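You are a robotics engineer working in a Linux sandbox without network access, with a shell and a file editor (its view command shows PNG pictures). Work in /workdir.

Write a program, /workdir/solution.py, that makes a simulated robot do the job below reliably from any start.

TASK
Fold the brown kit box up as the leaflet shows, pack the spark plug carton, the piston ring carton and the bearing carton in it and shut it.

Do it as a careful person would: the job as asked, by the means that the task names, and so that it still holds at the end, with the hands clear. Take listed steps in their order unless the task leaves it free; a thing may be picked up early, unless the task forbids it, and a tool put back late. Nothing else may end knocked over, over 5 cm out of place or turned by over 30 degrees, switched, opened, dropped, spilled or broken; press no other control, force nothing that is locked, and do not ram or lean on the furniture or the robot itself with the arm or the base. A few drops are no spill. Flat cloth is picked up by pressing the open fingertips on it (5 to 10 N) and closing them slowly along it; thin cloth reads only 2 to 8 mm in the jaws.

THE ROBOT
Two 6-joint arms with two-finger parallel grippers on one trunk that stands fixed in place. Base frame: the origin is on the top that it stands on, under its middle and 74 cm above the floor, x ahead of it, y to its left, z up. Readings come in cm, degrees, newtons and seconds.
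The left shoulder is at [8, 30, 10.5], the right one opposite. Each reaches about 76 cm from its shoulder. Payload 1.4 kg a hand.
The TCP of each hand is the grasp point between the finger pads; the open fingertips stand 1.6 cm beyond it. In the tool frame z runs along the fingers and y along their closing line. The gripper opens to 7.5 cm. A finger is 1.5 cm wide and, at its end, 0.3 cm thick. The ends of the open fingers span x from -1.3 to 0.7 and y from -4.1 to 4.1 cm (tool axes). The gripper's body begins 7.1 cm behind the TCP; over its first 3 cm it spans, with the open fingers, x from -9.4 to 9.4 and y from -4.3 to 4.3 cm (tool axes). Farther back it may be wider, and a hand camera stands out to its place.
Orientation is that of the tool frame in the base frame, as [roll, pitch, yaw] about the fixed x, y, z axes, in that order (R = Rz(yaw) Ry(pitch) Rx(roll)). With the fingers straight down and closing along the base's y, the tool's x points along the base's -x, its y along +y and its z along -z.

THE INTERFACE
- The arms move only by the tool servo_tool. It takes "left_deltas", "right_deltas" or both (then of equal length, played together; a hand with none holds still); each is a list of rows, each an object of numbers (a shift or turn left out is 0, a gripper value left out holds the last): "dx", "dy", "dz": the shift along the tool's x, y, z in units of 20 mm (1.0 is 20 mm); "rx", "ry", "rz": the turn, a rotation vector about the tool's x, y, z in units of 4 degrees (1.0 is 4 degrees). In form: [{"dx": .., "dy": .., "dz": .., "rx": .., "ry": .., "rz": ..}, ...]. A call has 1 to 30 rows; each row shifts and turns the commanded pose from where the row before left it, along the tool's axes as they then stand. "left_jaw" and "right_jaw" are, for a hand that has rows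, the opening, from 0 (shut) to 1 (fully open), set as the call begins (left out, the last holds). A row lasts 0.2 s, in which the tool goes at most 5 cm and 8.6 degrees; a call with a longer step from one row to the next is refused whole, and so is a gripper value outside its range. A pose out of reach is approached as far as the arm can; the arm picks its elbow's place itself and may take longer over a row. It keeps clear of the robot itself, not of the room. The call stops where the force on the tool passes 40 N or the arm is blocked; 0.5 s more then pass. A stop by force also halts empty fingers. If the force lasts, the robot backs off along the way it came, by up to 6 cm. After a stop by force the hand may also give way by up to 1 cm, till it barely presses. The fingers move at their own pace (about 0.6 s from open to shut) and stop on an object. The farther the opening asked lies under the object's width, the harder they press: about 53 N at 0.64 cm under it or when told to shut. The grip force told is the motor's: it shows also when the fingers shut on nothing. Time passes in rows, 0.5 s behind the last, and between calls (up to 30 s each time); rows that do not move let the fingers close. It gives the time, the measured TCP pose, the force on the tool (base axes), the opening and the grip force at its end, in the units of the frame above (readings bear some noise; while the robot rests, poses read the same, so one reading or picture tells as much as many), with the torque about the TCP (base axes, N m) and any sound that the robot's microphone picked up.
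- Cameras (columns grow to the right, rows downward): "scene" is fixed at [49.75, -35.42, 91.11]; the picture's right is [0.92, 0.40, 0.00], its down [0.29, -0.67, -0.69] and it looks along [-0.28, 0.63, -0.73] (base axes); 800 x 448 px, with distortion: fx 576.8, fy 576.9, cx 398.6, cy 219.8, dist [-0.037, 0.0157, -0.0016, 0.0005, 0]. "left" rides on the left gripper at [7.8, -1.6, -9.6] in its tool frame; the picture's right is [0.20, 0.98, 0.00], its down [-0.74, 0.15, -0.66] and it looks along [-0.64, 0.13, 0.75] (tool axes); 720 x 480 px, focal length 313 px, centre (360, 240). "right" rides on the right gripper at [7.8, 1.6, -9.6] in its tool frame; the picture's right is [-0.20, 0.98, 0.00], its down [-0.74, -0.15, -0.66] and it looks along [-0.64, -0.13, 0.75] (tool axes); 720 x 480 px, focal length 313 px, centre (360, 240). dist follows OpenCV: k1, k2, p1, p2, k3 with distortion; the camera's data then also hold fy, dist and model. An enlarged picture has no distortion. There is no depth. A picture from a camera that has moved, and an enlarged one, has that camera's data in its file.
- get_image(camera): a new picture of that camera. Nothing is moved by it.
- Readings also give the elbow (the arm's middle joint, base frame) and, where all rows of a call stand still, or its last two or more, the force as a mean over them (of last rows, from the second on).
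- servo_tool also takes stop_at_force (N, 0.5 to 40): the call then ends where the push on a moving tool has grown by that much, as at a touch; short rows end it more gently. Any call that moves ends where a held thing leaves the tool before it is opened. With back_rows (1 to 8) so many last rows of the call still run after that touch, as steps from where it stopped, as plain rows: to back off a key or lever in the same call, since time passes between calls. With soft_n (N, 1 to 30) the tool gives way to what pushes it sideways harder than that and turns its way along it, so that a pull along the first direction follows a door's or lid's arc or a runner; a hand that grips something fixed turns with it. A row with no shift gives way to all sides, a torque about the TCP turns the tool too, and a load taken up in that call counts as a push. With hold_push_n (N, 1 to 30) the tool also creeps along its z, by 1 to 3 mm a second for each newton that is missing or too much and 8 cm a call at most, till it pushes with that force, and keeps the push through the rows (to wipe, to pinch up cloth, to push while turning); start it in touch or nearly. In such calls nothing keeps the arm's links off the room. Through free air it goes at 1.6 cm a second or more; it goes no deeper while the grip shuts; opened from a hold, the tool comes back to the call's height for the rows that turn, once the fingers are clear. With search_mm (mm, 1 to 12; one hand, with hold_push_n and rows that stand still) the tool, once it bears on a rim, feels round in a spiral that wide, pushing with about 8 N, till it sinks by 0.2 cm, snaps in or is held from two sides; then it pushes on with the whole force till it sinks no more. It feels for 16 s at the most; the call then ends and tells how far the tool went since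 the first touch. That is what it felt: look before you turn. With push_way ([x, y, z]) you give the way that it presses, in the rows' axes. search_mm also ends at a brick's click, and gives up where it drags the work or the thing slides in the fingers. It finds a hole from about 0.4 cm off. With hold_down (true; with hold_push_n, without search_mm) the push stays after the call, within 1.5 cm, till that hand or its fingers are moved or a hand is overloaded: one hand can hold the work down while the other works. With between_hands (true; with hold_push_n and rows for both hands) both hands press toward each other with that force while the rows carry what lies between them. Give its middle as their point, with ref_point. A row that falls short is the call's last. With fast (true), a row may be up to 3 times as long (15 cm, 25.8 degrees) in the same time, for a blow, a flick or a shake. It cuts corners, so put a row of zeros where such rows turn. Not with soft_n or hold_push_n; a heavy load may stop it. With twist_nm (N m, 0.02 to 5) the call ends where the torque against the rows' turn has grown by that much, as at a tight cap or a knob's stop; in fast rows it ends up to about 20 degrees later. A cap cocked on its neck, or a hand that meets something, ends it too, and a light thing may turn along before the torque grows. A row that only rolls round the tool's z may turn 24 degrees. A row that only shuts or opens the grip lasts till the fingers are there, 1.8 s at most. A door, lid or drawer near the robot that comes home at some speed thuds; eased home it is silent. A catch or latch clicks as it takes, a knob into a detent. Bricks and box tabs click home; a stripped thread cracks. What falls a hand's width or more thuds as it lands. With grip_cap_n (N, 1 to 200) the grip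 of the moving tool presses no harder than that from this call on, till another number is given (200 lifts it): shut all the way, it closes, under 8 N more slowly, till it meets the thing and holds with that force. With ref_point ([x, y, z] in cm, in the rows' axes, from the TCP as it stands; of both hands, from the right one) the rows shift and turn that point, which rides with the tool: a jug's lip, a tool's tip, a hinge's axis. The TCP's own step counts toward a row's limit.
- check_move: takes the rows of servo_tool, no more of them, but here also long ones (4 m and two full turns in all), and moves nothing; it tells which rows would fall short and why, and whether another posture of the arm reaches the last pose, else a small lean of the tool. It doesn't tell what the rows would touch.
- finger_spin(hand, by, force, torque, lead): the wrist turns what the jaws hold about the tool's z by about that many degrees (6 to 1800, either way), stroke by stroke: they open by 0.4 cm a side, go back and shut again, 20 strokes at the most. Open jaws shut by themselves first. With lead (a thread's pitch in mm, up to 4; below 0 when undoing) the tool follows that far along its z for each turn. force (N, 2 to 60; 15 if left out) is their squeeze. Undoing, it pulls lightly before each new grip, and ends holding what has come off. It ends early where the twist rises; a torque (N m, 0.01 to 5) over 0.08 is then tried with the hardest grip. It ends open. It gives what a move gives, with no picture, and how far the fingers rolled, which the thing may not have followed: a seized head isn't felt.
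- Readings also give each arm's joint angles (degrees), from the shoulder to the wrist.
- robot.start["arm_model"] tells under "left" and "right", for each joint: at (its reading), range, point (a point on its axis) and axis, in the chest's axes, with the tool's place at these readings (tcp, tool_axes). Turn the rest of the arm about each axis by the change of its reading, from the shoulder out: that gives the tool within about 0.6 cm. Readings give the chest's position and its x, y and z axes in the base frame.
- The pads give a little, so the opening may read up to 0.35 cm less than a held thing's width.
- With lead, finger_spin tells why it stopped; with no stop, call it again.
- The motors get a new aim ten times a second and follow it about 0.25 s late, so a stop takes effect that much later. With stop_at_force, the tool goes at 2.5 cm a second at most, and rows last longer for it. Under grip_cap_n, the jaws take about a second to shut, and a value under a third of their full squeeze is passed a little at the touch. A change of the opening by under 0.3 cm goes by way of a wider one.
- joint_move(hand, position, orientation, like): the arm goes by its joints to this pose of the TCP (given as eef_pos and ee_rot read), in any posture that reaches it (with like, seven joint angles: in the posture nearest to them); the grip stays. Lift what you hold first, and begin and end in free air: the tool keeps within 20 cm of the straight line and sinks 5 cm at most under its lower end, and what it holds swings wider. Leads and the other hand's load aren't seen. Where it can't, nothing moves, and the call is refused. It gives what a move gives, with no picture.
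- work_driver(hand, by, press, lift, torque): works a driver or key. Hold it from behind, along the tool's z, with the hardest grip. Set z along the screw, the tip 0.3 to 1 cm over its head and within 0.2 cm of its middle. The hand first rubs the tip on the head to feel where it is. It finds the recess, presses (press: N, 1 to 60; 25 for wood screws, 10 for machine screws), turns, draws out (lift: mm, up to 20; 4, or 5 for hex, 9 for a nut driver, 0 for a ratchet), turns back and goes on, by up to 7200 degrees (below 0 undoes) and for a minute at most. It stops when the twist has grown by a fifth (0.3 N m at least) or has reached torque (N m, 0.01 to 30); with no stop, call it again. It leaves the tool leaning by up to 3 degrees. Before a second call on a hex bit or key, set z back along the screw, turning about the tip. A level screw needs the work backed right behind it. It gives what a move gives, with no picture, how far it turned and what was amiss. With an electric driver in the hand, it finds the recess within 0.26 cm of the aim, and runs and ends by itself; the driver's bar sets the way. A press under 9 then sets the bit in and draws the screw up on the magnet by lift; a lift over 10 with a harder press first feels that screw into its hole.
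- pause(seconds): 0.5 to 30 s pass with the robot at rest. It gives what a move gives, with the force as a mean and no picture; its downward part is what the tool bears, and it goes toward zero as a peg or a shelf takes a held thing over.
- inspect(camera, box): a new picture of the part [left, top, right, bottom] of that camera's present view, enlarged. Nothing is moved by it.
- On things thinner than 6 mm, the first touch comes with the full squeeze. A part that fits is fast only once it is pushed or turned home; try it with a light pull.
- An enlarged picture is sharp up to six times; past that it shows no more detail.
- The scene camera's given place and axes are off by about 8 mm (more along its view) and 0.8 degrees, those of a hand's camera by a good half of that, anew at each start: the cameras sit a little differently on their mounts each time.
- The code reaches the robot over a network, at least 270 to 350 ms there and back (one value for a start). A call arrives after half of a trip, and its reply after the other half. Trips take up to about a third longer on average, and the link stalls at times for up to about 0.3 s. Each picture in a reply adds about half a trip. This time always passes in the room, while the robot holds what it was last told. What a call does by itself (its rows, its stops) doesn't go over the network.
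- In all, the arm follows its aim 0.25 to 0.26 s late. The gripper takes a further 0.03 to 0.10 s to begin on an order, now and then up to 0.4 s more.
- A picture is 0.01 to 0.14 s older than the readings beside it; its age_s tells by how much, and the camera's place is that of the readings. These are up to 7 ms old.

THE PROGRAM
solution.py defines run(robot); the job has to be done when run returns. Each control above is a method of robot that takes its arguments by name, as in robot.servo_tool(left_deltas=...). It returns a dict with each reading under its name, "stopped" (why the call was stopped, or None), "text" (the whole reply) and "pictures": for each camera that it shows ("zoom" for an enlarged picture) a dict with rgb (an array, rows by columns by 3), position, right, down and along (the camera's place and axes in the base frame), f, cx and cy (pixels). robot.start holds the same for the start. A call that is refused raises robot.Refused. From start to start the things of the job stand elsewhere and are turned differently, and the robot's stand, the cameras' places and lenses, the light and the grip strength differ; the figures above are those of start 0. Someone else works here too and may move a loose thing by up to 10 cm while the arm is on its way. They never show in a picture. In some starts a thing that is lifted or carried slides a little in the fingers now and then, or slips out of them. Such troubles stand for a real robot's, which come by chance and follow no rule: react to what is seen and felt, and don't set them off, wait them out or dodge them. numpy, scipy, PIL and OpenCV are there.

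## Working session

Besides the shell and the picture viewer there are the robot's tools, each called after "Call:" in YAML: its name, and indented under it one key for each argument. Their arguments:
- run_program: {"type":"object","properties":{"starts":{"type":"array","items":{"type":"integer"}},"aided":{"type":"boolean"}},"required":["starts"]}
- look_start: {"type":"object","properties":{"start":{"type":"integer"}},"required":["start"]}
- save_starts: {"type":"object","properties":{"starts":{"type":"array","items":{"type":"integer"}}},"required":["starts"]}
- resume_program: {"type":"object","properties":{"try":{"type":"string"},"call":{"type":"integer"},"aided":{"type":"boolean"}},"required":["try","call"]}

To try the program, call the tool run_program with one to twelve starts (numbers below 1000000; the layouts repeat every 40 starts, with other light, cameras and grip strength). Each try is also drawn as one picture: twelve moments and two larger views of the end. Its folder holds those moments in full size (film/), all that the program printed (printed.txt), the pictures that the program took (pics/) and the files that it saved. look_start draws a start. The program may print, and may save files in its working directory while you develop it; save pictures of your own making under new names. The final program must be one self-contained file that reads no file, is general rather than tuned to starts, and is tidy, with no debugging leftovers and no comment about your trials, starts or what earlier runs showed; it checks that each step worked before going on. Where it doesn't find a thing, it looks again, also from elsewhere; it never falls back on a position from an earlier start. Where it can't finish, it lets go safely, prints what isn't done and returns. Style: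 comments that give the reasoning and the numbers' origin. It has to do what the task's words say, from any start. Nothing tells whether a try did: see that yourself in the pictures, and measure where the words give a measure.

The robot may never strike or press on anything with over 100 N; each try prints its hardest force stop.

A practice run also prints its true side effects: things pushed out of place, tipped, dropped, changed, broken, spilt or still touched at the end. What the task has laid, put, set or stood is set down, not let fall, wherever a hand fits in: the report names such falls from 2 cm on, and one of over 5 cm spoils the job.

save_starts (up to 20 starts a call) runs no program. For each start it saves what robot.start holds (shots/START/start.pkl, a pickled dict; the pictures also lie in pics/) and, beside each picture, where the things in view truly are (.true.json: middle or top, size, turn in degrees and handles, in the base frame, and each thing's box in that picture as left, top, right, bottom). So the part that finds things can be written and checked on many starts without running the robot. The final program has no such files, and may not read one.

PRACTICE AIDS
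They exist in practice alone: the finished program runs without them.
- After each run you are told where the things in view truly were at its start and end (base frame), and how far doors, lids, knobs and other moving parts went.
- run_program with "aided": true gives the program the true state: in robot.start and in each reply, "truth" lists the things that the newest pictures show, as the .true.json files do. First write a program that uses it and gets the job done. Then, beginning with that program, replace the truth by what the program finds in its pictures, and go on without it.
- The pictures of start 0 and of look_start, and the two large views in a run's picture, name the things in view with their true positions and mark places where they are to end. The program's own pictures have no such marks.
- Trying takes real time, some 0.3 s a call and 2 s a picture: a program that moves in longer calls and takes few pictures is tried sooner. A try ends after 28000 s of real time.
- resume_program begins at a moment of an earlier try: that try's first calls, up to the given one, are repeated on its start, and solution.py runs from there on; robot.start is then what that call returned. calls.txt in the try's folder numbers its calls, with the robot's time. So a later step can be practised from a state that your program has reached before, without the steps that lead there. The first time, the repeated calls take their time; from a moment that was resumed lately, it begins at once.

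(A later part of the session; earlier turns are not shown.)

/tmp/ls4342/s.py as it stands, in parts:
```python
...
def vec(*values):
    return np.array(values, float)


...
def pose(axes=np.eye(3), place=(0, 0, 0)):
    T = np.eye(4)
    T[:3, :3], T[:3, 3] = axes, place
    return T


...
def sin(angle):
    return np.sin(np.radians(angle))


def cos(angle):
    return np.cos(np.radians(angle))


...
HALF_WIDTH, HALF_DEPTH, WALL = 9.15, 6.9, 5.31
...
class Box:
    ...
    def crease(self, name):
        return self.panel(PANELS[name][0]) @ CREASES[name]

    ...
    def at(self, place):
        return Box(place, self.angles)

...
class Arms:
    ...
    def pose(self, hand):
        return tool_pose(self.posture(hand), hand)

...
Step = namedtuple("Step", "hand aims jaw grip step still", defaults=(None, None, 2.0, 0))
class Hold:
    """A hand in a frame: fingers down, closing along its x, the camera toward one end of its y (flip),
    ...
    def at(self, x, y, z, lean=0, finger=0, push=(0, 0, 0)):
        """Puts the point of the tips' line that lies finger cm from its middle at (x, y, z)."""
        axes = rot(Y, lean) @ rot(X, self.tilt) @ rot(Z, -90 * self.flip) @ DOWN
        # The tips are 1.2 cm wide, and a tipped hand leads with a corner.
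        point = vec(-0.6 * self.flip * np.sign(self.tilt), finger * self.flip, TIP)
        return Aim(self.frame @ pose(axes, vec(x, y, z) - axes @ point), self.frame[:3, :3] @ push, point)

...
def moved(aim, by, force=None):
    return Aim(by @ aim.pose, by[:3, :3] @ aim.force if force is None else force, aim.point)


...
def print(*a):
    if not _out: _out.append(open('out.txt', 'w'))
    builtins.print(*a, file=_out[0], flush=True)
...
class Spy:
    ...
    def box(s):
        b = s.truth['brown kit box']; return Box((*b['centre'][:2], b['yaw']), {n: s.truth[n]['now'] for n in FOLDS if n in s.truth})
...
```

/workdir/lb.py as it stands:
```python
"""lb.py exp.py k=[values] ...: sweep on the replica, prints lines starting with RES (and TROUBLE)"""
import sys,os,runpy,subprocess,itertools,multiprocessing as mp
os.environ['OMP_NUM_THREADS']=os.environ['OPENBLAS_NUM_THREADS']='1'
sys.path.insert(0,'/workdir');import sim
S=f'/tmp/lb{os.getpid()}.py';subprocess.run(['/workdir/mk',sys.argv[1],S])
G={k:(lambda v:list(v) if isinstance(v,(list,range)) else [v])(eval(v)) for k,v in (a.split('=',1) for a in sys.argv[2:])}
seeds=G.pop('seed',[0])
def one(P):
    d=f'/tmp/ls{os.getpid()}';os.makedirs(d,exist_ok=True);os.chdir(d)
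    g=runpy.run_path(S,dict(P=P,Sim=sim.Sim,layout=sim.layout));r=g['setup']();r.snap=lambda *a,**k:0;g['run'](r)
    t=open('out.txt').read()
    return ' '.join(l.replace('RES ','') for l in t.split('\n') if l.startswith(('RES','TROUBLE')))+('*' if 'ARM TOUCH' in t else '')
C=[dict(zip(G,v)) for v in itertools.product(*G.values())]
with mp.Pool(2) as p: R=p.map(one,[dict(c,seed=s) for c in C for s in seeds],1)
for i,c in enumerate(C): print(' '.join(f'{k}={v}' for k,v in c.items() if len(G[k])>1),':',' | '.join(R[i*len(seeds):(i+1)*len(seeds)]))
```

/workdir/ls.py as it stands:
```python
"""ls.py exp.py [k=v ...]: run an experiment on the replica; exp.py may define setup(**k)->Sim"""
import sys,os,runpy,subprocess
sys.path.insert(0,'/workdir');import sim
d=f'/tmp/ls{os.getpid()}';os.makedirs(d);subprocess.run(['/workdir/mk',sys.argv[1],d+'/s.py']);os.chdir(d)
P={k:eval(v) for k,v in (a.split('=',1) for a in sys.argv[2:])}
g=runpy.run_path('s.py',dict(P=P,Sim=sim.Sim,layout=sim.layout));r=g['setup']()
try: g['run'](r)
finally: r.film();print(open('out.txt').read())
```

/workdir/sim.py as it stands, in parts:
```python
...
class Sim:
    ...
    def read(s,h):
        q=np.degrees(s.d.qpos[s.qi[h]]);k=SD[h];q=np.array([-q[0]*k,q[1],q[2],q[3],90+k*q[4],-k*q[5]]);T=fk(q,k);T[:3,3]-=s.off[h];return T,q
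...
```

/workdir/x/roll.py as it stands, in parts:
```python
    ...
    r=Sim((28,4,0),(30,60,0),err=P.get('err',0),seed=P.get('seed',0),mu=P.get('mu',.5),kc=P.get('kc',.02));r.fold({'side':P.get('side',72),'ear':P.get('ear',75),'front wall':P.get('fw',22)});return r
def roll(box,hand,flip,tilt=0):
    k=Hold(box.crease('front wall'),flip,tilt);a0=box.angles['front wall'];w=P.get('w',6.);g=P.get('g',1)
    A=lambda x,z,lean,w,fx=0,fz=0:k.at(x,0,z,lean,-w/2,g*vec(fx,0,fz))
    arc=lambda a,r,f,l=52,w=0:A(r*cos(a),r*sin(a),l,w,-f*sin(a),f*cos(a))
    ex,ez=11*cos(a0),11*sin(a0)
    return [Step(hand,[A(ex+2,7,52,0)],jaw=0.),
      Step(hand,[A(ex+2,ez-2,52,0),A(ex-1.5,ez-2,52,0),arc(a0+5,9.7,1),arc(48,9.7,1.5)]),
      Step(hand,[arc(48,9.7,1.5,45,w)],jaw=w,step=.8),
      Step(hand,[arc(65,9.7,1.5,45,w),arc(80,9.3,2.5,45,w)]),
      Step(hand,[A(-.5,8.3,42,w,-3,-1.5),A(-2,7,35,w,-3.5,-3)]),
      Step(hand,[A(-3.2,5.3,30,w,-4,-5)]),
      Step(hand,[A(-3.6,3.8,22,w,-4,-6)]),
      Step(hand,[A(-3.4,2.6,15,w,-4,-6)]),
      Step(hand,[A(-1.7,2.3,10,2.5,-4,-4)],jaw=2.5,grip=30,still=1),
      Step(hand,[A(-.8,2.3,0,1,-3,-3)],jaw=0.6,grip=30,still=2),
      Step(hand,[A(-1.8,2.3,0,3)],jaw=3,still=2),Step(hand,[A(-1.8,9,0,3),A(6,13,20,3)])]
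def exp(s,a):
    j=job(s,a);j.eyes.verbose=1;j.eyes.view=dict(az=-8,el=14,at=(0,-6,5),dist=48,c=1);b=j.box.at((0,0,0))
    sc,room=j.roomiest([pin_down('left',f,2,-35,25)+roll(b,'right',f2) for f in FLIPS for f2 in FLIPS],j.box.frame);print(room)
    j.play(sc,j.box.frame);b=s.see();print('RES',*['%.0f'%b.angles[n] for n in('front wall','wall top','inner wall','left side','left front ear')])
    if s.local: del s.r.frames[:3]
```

```bash
cd /workdir; python3 - <<'EOF'
s=open('x/roll.py').read()
a=s.index('def roll');b=s.index('def exp')
s=s[:a]+'''def roll(box,hand,flip,tilt=0):
    k=Hold(box.crease('front wall'),flip,tilt);a0=box.angles['front wall'];c0=box.angles['wall top']+box.angles['inner wall'];w=P.get('w',4.8);g=P.get('g',1);S=P.get('s',3.4)
    def on(wall,curl,w,s=S,off=0,extra=0*Z,f=1):
        t=wall+curl;u=lambda a:vec(cos(a),0,sin(a))
        p=WALL*u(wall)+.67*u(wall+curl/2)+s*u(t)-(off+.2)*u(t+90)
        return k.at(*p,np.clip(120-t/2,0,52),-w/2,f*g*(1+curl/28)*u(t+90)+extra)
    out=on(a0,c0,0,7.5,1.2,f=0)
    return [Step(hand,[moved(out,pose(place=4*Z))],jaw=0.),
      Step(hand,[out,on(a0,c0,0,off=1.6,f=0),on(max(a0,38),max(c0,15),0),on(52,40,0)]),
      Step(hand,[on(54,42,w)],jaw=w,step=.8),
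      Step(hand,[on(62,55,w),on(72,80,w),on(82,100,w)]),
      Step(hand,[on(88,120,w,extra=-4*X)],step=1),
      Step(hand,[on(90,145,3.2,extra=-8*X-2*Z)],jaw=3.2,grip=40,step=1),
      Step(hand,[k.at(-.4,0,2.2,-3,push=vec(-4,0,-3))],jaw=0.3,step=.7,still=2),
      Step(hand,[k.at(-.3,0,2.3)],jaw=3,still=2),Step(hand,[k.at(-.3,0,9),k.at(6,0,13,20)])]
'''+s[b:]
s=s.replace("print('RES',*[","print('RES',*['ok'] if 'click' in a.heard else [")
open('x/roll.py','w').write(s)
EOF
python3 ls.py x/roll.py ear=78 side=82 | ./fl | tail -n +6;  python3 lb.py x/roll.py ear=[70,82] side=[74,78,83] s=[3.2,3.8] err=.35 'seed=range(4)'
```

```text
5  r[0.0,-10.6,8.2] F[0.8,-3.9,-3.1] o-0.02 | [28.0,4.0,0.1] 0  lfe=81 ls=80 rfe=81 rs=80 iw=17 wt=22 fw=53 {iw/A: 2.0}
6  r[0.0,-11.4,6.8] F[0.4,-1.2,4.4] o4.79 | [28.0,4.0,0.1] 0  lfe=80 ls=80 rfe=80 rs=80 iw=24 wt=28 fw=51 {iw/A: 2.3}
7  r[-0.0,-6.1,4.8] F[-4.0,-5.3,3.7] o4.81 | [28.0,4.0,0.1] 0  lfe=88 ls=84 rfe=88 rs=84 iw=49 wt=55 fw=76 {fw/lfe: 0.8, iw/lfe: 1.2, fw/rfe: 0.6, iw/rfe: 2.3, iw/A: 5.8}
8  r[-0.0,-5.4,4.0] F[-4.1,-6.6,3.8] o4.8 | [28.0,4.0,0.1] 0  lfe=89 ls=86 rfe=89 rs=86 iw=53 wt=60 fw=86 {fw/lfe: 0.3, lfe/wt: 0.8, iw/lfe: 1.3, fw/rfe: 0.5, rfe/wt: 1.3, iw/rfe: 1.6, iw/A: 5.2}
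9  r[0.0,-5.5,3.5] F[-4.1,-9.5,6.4] o3.22 | [28.0,4.0,0.1] 0  lfe=92 ls=87 rfe=92 rs=88 iw=67 wt=67 fw=90 {lfe/wt: 2.3, iw/lfe: 1.7, rfe/wt: 1.7, iw/rfe: 0.8, fw/B: 2.9, iw/A: 6.1}
  ! 10 [sound: click]
10  r[-0.1,-6.6,3.4] F[-4.4,-12.3,5.8] o0.96 | [28.0,4.0,0.1] 0  lfe=90 ls=90 rfe=90 rs=90 iw=90 wt=90 fw=90 {lfe/wt: 0.6, fw/rfe: 0.3, rfe/wt: 3.2, fw/B: 42.8, iw/A: 33.2}
11  r[0.0,-6.9,2.6] F[3.7,5.1,1.8] o3.0 | [28.0,4.0,0.1] 0  lfe=90 ls=90 rfe=90 rs=90 iw=90 wt=90 fw=90 {fw/lfe: 0.4, lfe/wt: 0.4, fw/rfe: 0.8, rfe/wt: 2.3}
12  r[0.1,-13.1,13.3] F[4.0,2.6,4.1] o3.0 | [28.0,4.0,0.1] 0  lfe=90 ls=90 rfe=90 rs=90 iw=90 wt=90 fw=90 {fw/lfe: 0.4, lfe/wt: 0.4, fw/rfe: 0.8, rfe/wt: 2.3}
RES ok
clock 22.759999999998264

ear=70 side=74 s=3.2 : 49 20 24 73 74 | 49 19 23 73 74 | 50 18 23 74 75 | 49 20 24 73 74
ear=70 side=74 s=3.8 : 47 18 20 74 74 | 48 17 20 74 74 | 49 17 21 74 74 | 48 18 20 74 74
ear=70 side=78 s=3.2 : 48 22 30 78 77 | 48 20 26 78 78 | 48 19 26 78 78 | 48 24 30 78 77
ear=70 side=78 s=3.8 : 45 25 27 78 76 | 47 25 25 78 77 | 47 25 24 78 77 | 46 25 28 78 77
ear=70 side=83 s=3.2 : ok | ok | ok | ok
ear=70 side=83 s=3.8 : 45 27 23 80 78 | 46 24 32 80 78 | 46 24 30 80 78 | 46 23 34 80 78
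ear=82 side=74 s=3.2 : 49 22 29 75 83 | 49 19 25 75 83 | 50 18 26 75 83 | 48 21 28 75 83
ear=82 side=74 s=3.8 : 47 18 23 75 83 | 48 16 23 75 83 | 49 17 24 75 83 | 49 18 26 75 83
ear=82 side=78 s=3.2 : 48 23 32 79 83 | 49 21 32 79 83 | 48 22 33 79 83 | 47 22 31 79 83
ear=82 side=78 s=3.8 : 47 24 30 79 83 | 48 24 31 79 83 | 47 24 30 79 83 | 48 23 33 79 83
ear=82 side=83 s=3.2 : ok | ok | ok | ok
ear=82 side=83 s=3.8 : 47 28 22 84 83 | 48 25 31 84 83 | 47 23 35 84 83 | 47 26 31 84 83
```

```bash
cd /workdir && wc -l src/*.py x/*.py *.py && cat src/a_arm.py
```

```text
   193 src/a_arm.py
    67 src/b_box.py
   127 src/c_rig.py
    53 src/dev.py
   156 src/e_fold.py
   140 src/f_job.py
     7 x/ear.py
    15 x/lib.py
     8 x/r1.py
     5 x/r2.py
     7 x/r3.py
    12 x/r4.py
    22 x/roll.py
    20 x/scoop.py
    20 x/side.py
    30 dry.py
    18 e1.py
    22 e2.py
    40 e3.py
    33 kfit.py
    21 kin.py
    15 lb.py
    13 lg.py
   104 lib0.py
     8 ls.py
    12 mont.py
    19 plan.py
    55 pnp.py
    11 rect0.py
    14 selfc.py
    48 selffit.py
   140 sim.py
   763 solution.py
    35 st.py
    24 t1.py
    26 t2.py
    14 top.py
  2317 total
"""Folds the brown kit box up, packs the three cartons and shuts the lid.

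Lengths are in cm, angles in degrees, forces in N. A pose is a 4 x 4 matrix.
"""
import itertools
from collections import namedtuple

import cv2
import numpy as np
from scipy import ndimage
from scipy.optimize import least_squares
from scipy.spatial.transform import Rotation

# ---------------------------------------------------------------- geometry

X, Y, Z = np.eye(3)


def vec(*values):
    return np.array(values, float)


def rot(axis, angle):
    return Rotation.from_rotvec(np.radians(angle) * np.asarray(axis, float)).as_matrix()


def pose(axes=np.eye(3), place=(0, 0, 0)):
    T = np.eye(4)
    T[:3, :3], T[:3, 3] = axes, place
    return T


def planar(x, y, yaw):
    return pose(rot(Z, yaw), (x, y, 0))


def shifted(T, by):
    return pose(T[:3, :3], T[:3, 3] + by)


def apply(T, points):
    return np.asarray(points, float) @ T[:3, :3].T + T[:3, 3]


def wrap(angle, period=360):
    return (angle + period / 2) % period - period / 2


def turn_vector(A, B):
    """The turn from pose A to pose B, about A's axes."""
    return Rotation.from_matrix(A[:3, :3].T @ B[:3, :3]).as_rotvec(degrees=True)


def between(A, B, share):
    return pose(A[:3, :3] @ rot(turn_vector(A, B), share), A[:3, 3] + share * (B[:3, 3] - A[:3, 3]))


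def sin(angle):
    return np.sin(np.radians(angle))


def cos(angle):
    return np.cos(np.radians(angle))


def atan2(y, x):
    return np.degrees(np.arctan2(y, x))


# ---------------------------------------------------------------- the arms

HANDS = ("left", "right")
SIDE = {"left": 1, "right": -1}
OTHER = {"left": "right", "right": "left"}
TIP = 1.6  # from the TCP to the fingertips
OPEN = 7.5
# The work keeps to this side of x = 44: farther out the bench ends, or the leaflet leans back.
FAR_LIMIT = 44

# Link lengths and joint ranges as robot.start["arm_model"] gives them. Both arms
# are written with the left arm's signs; the third of the seven readings never moves.
UPPER_ARM, FOREARM, FOREARM_KINK, WRIST, HAND_Z, HAND_X = 26.4, 25.23, 13.76, 7.4, 16.6, 4.4
JOINT_MIN = vec(-148, -88, 2, -88, 2, -118)
JOINT_MAX = vec(173, 118, 175, 88, 178, 118)
# N m per radian: the ratio of the torque readings to the joints' distance from their aim.
STIFFNESS = vec(80, 80, 80, 10, 10, 10)
# How far friction keeps each joint behind its aim in free air.
FRICTION_LAG = vec(0.2, 0.6, 0.4, 0.4, 0.4, 0.25)


def arm_root(hand):
    return vec(6, 30 * SIDE[hand], 10.5)


def joints(T, hand):
    """Joint angles for a TCP pose, or for many. Out of reach, the elbow comes out straight."""
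    T = np.asarray(T)
    wrist = T[..., :3, :] @ vec(-HAND_X, 0, -HAND_Z, 1) - arm_root(hand)
    heading = atan2(wrist[..., 1], wrist[..., 0])
    # The parts of the tool's three axes that point away from the root, across that and up.
    ahead, aside, up = np.moveaxis(T[..., :3, :3], (-2, -1), (0, 1))
    out, across = cos(heading) * ahead + sin(heading) * aside, cos(heading) * aside - sin(heading) * ahead
    pitch = atan2(out[2], -up[2])
    swing = atan2(across[2], np.hypot(out[2], up[2]))
    unrolled = -cos(pitch) * out - sin(pitch) * up
    roll = atan2(unrolled[1], unrolled[0])
    far, high = np.hypot(wrist[..., 0], wrist[..., 1]) - 2 - WRIST * sin(pitch), wrist[..., 2] + WRIST * cos(pitch)
    bend = (far ** 2 + high ** 2 - UPPER_ARM ** 2 - FOREARM ** 2) / (2 * UPPER_ARM * FOREARM)
    bend = np.degrees(np.arccos(np.clip(bend, -1, 1)))
    shoulder = atan2(far, high) - atan2(FOREARM * sin(bend), UPPER_ARM + FOREARM * cos(bend))
    elbow, side = bend + FOREARM_KINK, SIDE[hand]
    return np.stack([-side * heading, shoulder, elbow, 180 - pitch - shoulder - elbow, 90 + side * swing, side * roll], -1)


def link_frames(q, hand):
    """Frames (n, 7, 3, 4) of the root and the six links; mirror images for the right arm."""
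    q = np.atleast_2d(q)[:, :, None]
    out, across = cos(q[:, 0]) * X - sin(q[:, 0]) * Y, sin(q[:, 0]) * X + cos(q[:, 0]) * Y

    def tilted(angle):
        return sin(angle) * out + cos(angle) * Z

    upper, fore, last = np.cumsum(q[:, 1:4], 1).transpose(1, 0, 2)
    root = arm_root("left") + 0 * out
    shoulder = root + 2 * out
    elbow = shoulder + UPPER_ARM * tilted(upper)
    knuckle = elbow + FOREARM * tilted(fore - FOREARM_KINK)
    wrist = knuckle + WRIST * tilted(last)
    z = sin(q[:, 4]) * tilted(last) - cos(q[:, 4]) * across
    unrolled = tilted(last + 90)
    x = cos(q[:, 5]) * unrolled - sin(q[:, 5]) * np.cross(z, unrolled)
    links = [(X + 0 * out, Z + 0 * out, root), (out, Z + 0 * out, root),
             (tilted(upper + 90), tilted(upper), shoulder), (tilted(fore + 90), tilted(fore), elbow),
             (unrolled, tilted(last), knuckle), (unrolled, z, wrist), (x, z, wrist + HAND_Z * z + HAND_X * x)]
    frames = np.stack([np.stack([a, np.cross(c, a), c, p], 2) for a, c, p in links], 1)
    frames[:, :, 1] *= SIDE[hand]
    return frames


def tool_pose(q, hand):
    frame = link_frames(q, hand)[0, 6]
    return pose(frame[:, :3] * (1, SIDE[hand], 1), frame[:, 3])


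def give(q, hand, force, point):
    """How far the aim must lie beyond the postures q for the soft joints to push with force at a point of the tool."""
    point = np.c_[np.atleast_2d(point) * (1, SIDE[hand], 1), np.ones(len(q))]
    places = [np.einsum("nij,nj->ni", link_frames(q + nudge, hand)[:, 6], point) for nudge in (0, *0.01 * np.eye(6))]
    torques = np.stack([((place - places[0]) / 100 / np.radians(0.01) * force).sum(1) for place in places[1:]], 1)
    return np.degrees(torques / STIFFNESS)


# Balls (link, x, y, z, radius) that wrap an arm, its hand and camera, and the pole between the arms.
BALLS = np.array(
    [(0, 0, 0, -7, 6), (1, 1, 0, -1, 5.5)]
    + [(2, 0, 0, z, 4) for z in (0, 5, 10, 15, 20)] + [(2, 0, y, 26.4, 4) for y in (-1.5, 1.5)]
    + [(3, -3, 0, 2, 4)] + [(3, -6, 0, z, 3.2) for z in (6, 10, 14, 18)]
    + [(3, -6, y, 24.5, 3.2) for y in (-1.3, 1.3)]
    + [(4, 0, 0, 2, 3.2), (4, -4, 0, 3.5, 3), (4, -7, 0, 7.4, 3.2), (4, -4, 0, 7.4, 3.2)]
    + [(5, 0, 0, 0, 3.3), (5, 0, 0, 3, 3.2), (6, -4.4, 0, -11, 3.4)]
    + [(6, x, y, -8.6, 2.3) for x in (-7.5, -4, -0.5) for y in (-2.3, 2.3)]
    + [(6, 8.5, -2, -11, 2.6), (6, 4, -1, -12, 1.5)]
    + [(6, -2.5, y, -5.5, 2.2) for y in (-4, 4)] + [(6, 0, 0, 0, 1)]
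    + [(0, -6, -30, z - 10.5, 4.5 if z < 9 else 2.5) for z in range(0, 50, 4)], float)
BALL_LINK, BALL_RADIUS = BALLS[:, 0].astype(int), BALLS[:, 4]
OWN_PAIRS = np.nonzero((BALL_LINK[:, None] >= 5) & (BALL_LINK <= 2) | (BALL_LINK[:, None] >= 2) & (BALLS[:, 2] < -20))


def ball_centres(q, hand):
    return np.einsum("nkij,kj->nki", link_frames(q, hand)[:, BALL_LINK], np.c_[BALLS[:, 1:4], np.ones(len(BALLS))])


def own_room(q, hand):
    """For each posture the least room, in cm, to the joints' stops (4 degrees count 1), to full stretch,
    to the robot itself and to what stands round the work."""
    q = np.atleast_2d(q)
    bend = q[:, 2] - FOREARM_KINK
    slack = UPPER_ARM + FOREARM - np.hypot(UPPER_ARM + FOREARM * cos(bend), FOREARM * sin(bend))
    room = np.minimum(np.minimum(q - JOINT_MIN, JOINT_MAX - q).min(1) / 4, slack)
    fit = room > 0
    centres, (i, j) = ball_centres(q[fit], hand), OWN_PAIRS
    own = np.linalg.norm(centres[:, i] - centres[:, j], axis=2) - BALL_RADIUS[i] - BALL_RADIUS[j]
    beyond = FAR_LIMIT + 3.5 + 0.6 * centres[..., 2] - centres[..., 0] - BALL_RADIUS
    room[fit] = np.minimum(room[fit], np.c_[own, beyond].min(1))
    return room


def arms_gap(q):
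    """The gap between the two arms; q gives each one posture, or one for every moment."""
    moving = BALL_LINK > 1
    left, right = (ball_centres(q[hand], hand)[:, moving] for hand in HANDS)
    radius = BALL_RADIUS[moving]
    return (np.linalg.norm(left[:, :, None] - right[:, None], axis=3) - radius[:, None] - radius).min((1, 2))
```

```bash
cd /workdir && cat src/b_box.py src/c_rig.py
```

```text
# ---------------------------------------------------------------- the blank

# Measured on rectified pictures of the flat blank. Its frame stands under the middle of
# the floor, with y from the front wall to the lid. The creases lie in the card's mid-plane.
CARD = 0.3
HALF_WIDTH, HALF_DEPTH, WALL = 9.15, 6.9, 5.31


def both_halves(half):
    return half + [(-x, y) for x, y in reversed(half)]


def blank_panels():
    """name: (parent, middle of the crease, heading from the crease into the panel, outline)."""
    panels = {
        "floor": (None, (0, 0), 0, both_halves([(9.15, -6.9), (9.15, 6.9)])),
        "front wall": ("floor", (0, -6.9), -90, both_halves([(9.25, -12.21), (9.25, -6.9)])),
        "wall top": ("front wall", (0, -12.21), -90, both_halves([(8.85, -12.88), (8.85, -12.21)])),
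        "inner wall": ("wall top", (0, -12.88), -90, both_halves([(8.55, -17.95), (8.82, -12.88)])),
        "back wall": ("floor", (0, 6.9), 90, both_halves([(9.15, 6.9), (9.15, 12.22)])),
        "lid": ("back wall", (0, 12.22), 90, both_halves([(8.68, 12.22), (8.68, 25.02)])),
        "lid flap": ("lid", (0, 25.02), 90, both_halves([(8.2, 25.02), (7.05, 29.5)])),
    }
    wall = vec((9.15, -6.57), (14.46, -6.57), (14.46, 6.57), (9.15, 6.57))
    ear = vec((9.4, 6.57), (14.3, 6.57), (14.3, 10.55), (13.25, 12.55), (9.4, 12.55))
    wing = vec((8.7, 12.9), (10.3, 13.7), (11.7, 15.2), (13.2, 17.8), (13.2, 22.55), (8.7, 24.3))
    for side, s in (("left", -1), ("right", 1)):
        panels[f"{side} side"] = ("floor", (9.15 * s, 0), 90 - 90 * s, (wall * (s, 1))[::s])
        panels[f"{side} lid wing"] = ("lid", (8.68 * s, 20.2), 90 - 90 * s, (wing * (s, 1))[::s])
        for end, e in (("front", -1), ("back", 1)):
            panels[f"{side} {end} ear"] = (f"{side} side", (11.85 * s, 6.57 * e), 90 * e, (ear * (s, e))[::s * e])
    return panels


PANELS = blank_panels()
FOLDS = list(PANELS)[1:]
# A crease's frame: x into the unfolded panel, y along the crease, z to the inside of the box.
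CREASES = {name: pose(rot(Z, heading), (*middle, CARD / 2)) for name, (_, middle, heading, _) in PANELS.items()}


class Box:
    """Where the box stands (x, y, heading) and how far each crease is folded."""

    def __init__(self, place, angles=None):
        self.place = vec(*place)
        self.angles = {**dict.fromkeys(FOLDS, 0.0), **(angles or {})}
        self.frame = planar(*place)

    def crease(self, name):
        return self.panel(PANELS[name][0]) @ CREASES[name]

    def panel(self, name):
        """Takes the points of the flat blank to where this panel is now."""
        if name == "floor":
            return self.frame
        return self.crease(name) @ pose(rot(-Y, self.angles[name])) @ np.linalg.inv(CREASES[name])

    def at(self, place):
        return Box(place, self.angles)

    def folded(self, angles):
        return Box(self.place, {**self.angles, **angles})

    def corners(self, names=PANELS):
        return np.vstack([apply(self.panel(name), np.insert(PANELS[name][3], 2, CARD / 2, 1)) for name in names])


# ---------------------------------------------------------------- moving


class Trouble(Exception):
    """A move that did not go as planned; the step may be tried again."""


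def wrist_terms(T, hand):
    """Bearing, distance and height of the fingertips from the arm's root; the wrist's pitch, swing and roll."""
    q, tip = joints(T, hand), apply(T, TIP * Z) - arm_root(hand) * (1, 1, 0)
    return vec(-SIDE[hand] * atan2(tip[1], tip[0]), np.hypot(*tip[:2]), tip[2], 180 - q[1:4].sum(), q[4], q[5])


def from_wrist_terms(terms, hand):
    """The pose for wrist_terms. High up the wrist cannot point down, so the fingers tip outward as needed."""
    bearing, distance, height, pitch, swing, roll = terms
    for pitch in pitch + np.arange(0, 90, 2):
        frames = link_frames(vec(0, 0, 90, 90 - pitch, swing, roll), "left")[0]
        aside = (frames[6] @ vec(0, 0, TIP, 1) - frames[5, :, 3])[1]
        heading = bearing + np.degrees(np.arcsin(np.clip(aside / distance, -1, 1)))
        axes = tool_pose(vec(heading, 0, 90, 90 - pitch, swing, roll), hand)[:3, :3]
        tip = arm_root(hand) * (1, 1, 0) + vec(distance * cos(bearing), -SIDE[hand] * distance * sin(bearing), height)
        T = pose(axes, tip - TIP * axes[:, 2])
        if joints(T, hand)[3] < JOINT_MAX[3] - 6:
            break
    return T


class Arms:
    """Moves the hands through true poses: it allows for the joints' zero errors and their friction."""

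    def __init__(self, robot):
        self.robot, self.reply = robot, robot.start
        self.zero_error = {hand: np.zeros(6) for hand in HANDS}
        self.aim = {hand: self.read_joints(hand) for hand in HANDS}
        self.sent = {hand: tool_pose(self.aim[hand], hand) for hand in HANDS}
        self.lead = {hand: np.zeros(6) for hand in HANDS}
        self.heard = ""

    def read_joints(self, hand):
        axes = Rotation.from_euler("xyz", self.reply[hand + "_ee_rot"], degrees=True).as_matrix()
        return joints(pose(axes, self.reply[hand + "_eef_pos"]), hand)

    def posture(self, hand):
        return self.read_joints(hand) + self.zero_error[hand]

    def pose(self, hand):
        return tool_pose(self.posture(hand), hand)

    def aimed(self, hand):
        return tool_pose(self.aim[hand] + self.zero_error[hand], hand)

    def opening(self, hand):
        return self.reply[hand + "_opening"]

    def force(self, hand):
        return vec(*self.reply.get(hand + "_mean force", self.reply[hand + "_contact_force"]))

    def move(self, ways, jaws=None, grip=None, step=3.0, turn=7.0, still=0):
        """Plays lists of poses for one hand or both; jaws gives openings in cm, set as the move begins."""
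        jaws = jaws or {}
        ways = {hand: [self.aimed(hand), *ways.get(hand, [])] for hand in {**ways, **jaws}}
        legs = max(2, *map(len, ways.values()))
        ways = {hand: way + way[-1:] * (legs - len(way)) for hand, way in ways.items()}
        path = []
        for leg in range(legs - 1):
            ends = {hand: way[leg:leg + 2] for hand, way in ways.items()}
            rows = max(max(np.linalg.norm((B - A)[:3, 3]) / step, np.linalg.norm(turn_vector(A, B)) / turn)
                       for A, B in ends.values())
            for share in np.linspace(0, 1, int(rows) + 2)[1:]:
                path.append({hand: between(A, B, share) for hand, (A, B) in ends.items()})
        path += path[-1:] * still
        orders = {hand + "_jaw": float(np.clip(width / OPEN, 0, 1)) for hand, width in jaws.items()}
        if grip:
            orders["grip_cap_n"] = grip
        for first in range(0, len(path), 30):
            rows = {hand + "_deltas": [self.row(hand, poses[hand]) for poses in path[first:first + 30]]
                    for hand in ways}
            self.play(ways, **rows, **orders)

    def row(self, hand, T):
        """The next row toward T. Each joint's aim leads by its friction lag, the way it last went."""
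        q = joints(T, hand) - self.zero_error[hand]
        change = np.clip(2 * (q - self.aim[hand]), -FRICTION_LAG, FRICTION_LAG)
        self.lead[hand] = np.clip(self.lead[hand] + change, -FRICTION_LAG, FRICTION_LAG)
        self.aim[hand], last = q, self.sent[hand]
        goal = tool_pose(q + self.lead[hand], hand)
        shift, turn = last[:3, :3].T @ (goal - last)[:3, 3], turn_vector(last, goal)
        # A row may go 5 cm and 8.6 degrees; what is over is made up in the next.
        shift, turn = shift / max(1, np.linalg.norm(shift) / 4.9), turn / max(1, np.linalg.norm(turn) / 8.5)
        self.sent[hand] = last @ pose(rot(turn, 1), shift)
        return dict(zip(("dx", "dy", "dz", "rx", "ry", "rz"), map(float, (*shift / 2, *turn / 4))))

    def play(self, hands, **orders):
        self.reply = self.robot.servo_tool(**orders)
        self.heard += self.reply["text"]
        if self.reply["stopped"] or "out of reach" in self.reply["text"]:
            # After a stop the robot counts the next rows from where the hands have got to.
            for hand in hands:
                self.aim[hand], self.lead[hand] = self.read_joints(hand), np.zeros(6)
                self.sent[hand] = tool_pose(self.aim[hand], hand)
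            raise Trouble(self.reply["stopped"] or "a pose was out of reach")

    def route(self, hand, goal, height):
        """A way to goal with the fingertips at this height, clear of the robot and the other arm."""
        start, end = wrist_terms(self.aimed(hand), hand), wrist_terms(goal, hand)
        other = self.posture(OTHER[hand])
        best = (-np.inf, None)
        for outward, aside in ((0, 0), (4, 0), (-4, 0), (0, 15), (8, 0), (5, 15), (-5, 15), (0, 30), (12, 0), (6, 30)):
            count = 2 + int(max(abs(end - start) * (1, 2, 0, 1, 1, 1)) + 4 * abs(outward) + 2 * aside) // 18
            way = []
            for share in np.linspace(0, 1, count):
                terms = start + share * (end - start) + sin(180 * share) * vec(-aside, outward, 0, 0, 0, 0)
                terms[2] = max(terms[2], height)
                way.append(from_wrist_terms(terms, hand))
            q = np.array([joints(T, hand) for T in way])
            room = min(*own_room(q, hand), *arms_gap({hand: q, OTHER[hand]: other}))
            if room > best[0] + 0.2:
                best = (room, way)
            if room > 1.4:
                break
        return best[1] + [goal]

    def travel(self, hand, goal, height=8.5, jaw=None):
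        self.move({hand: self.route(hand, goal, height)}, {} if jaw is None else {hand: jaw}, step=4.5, turn=8)
```

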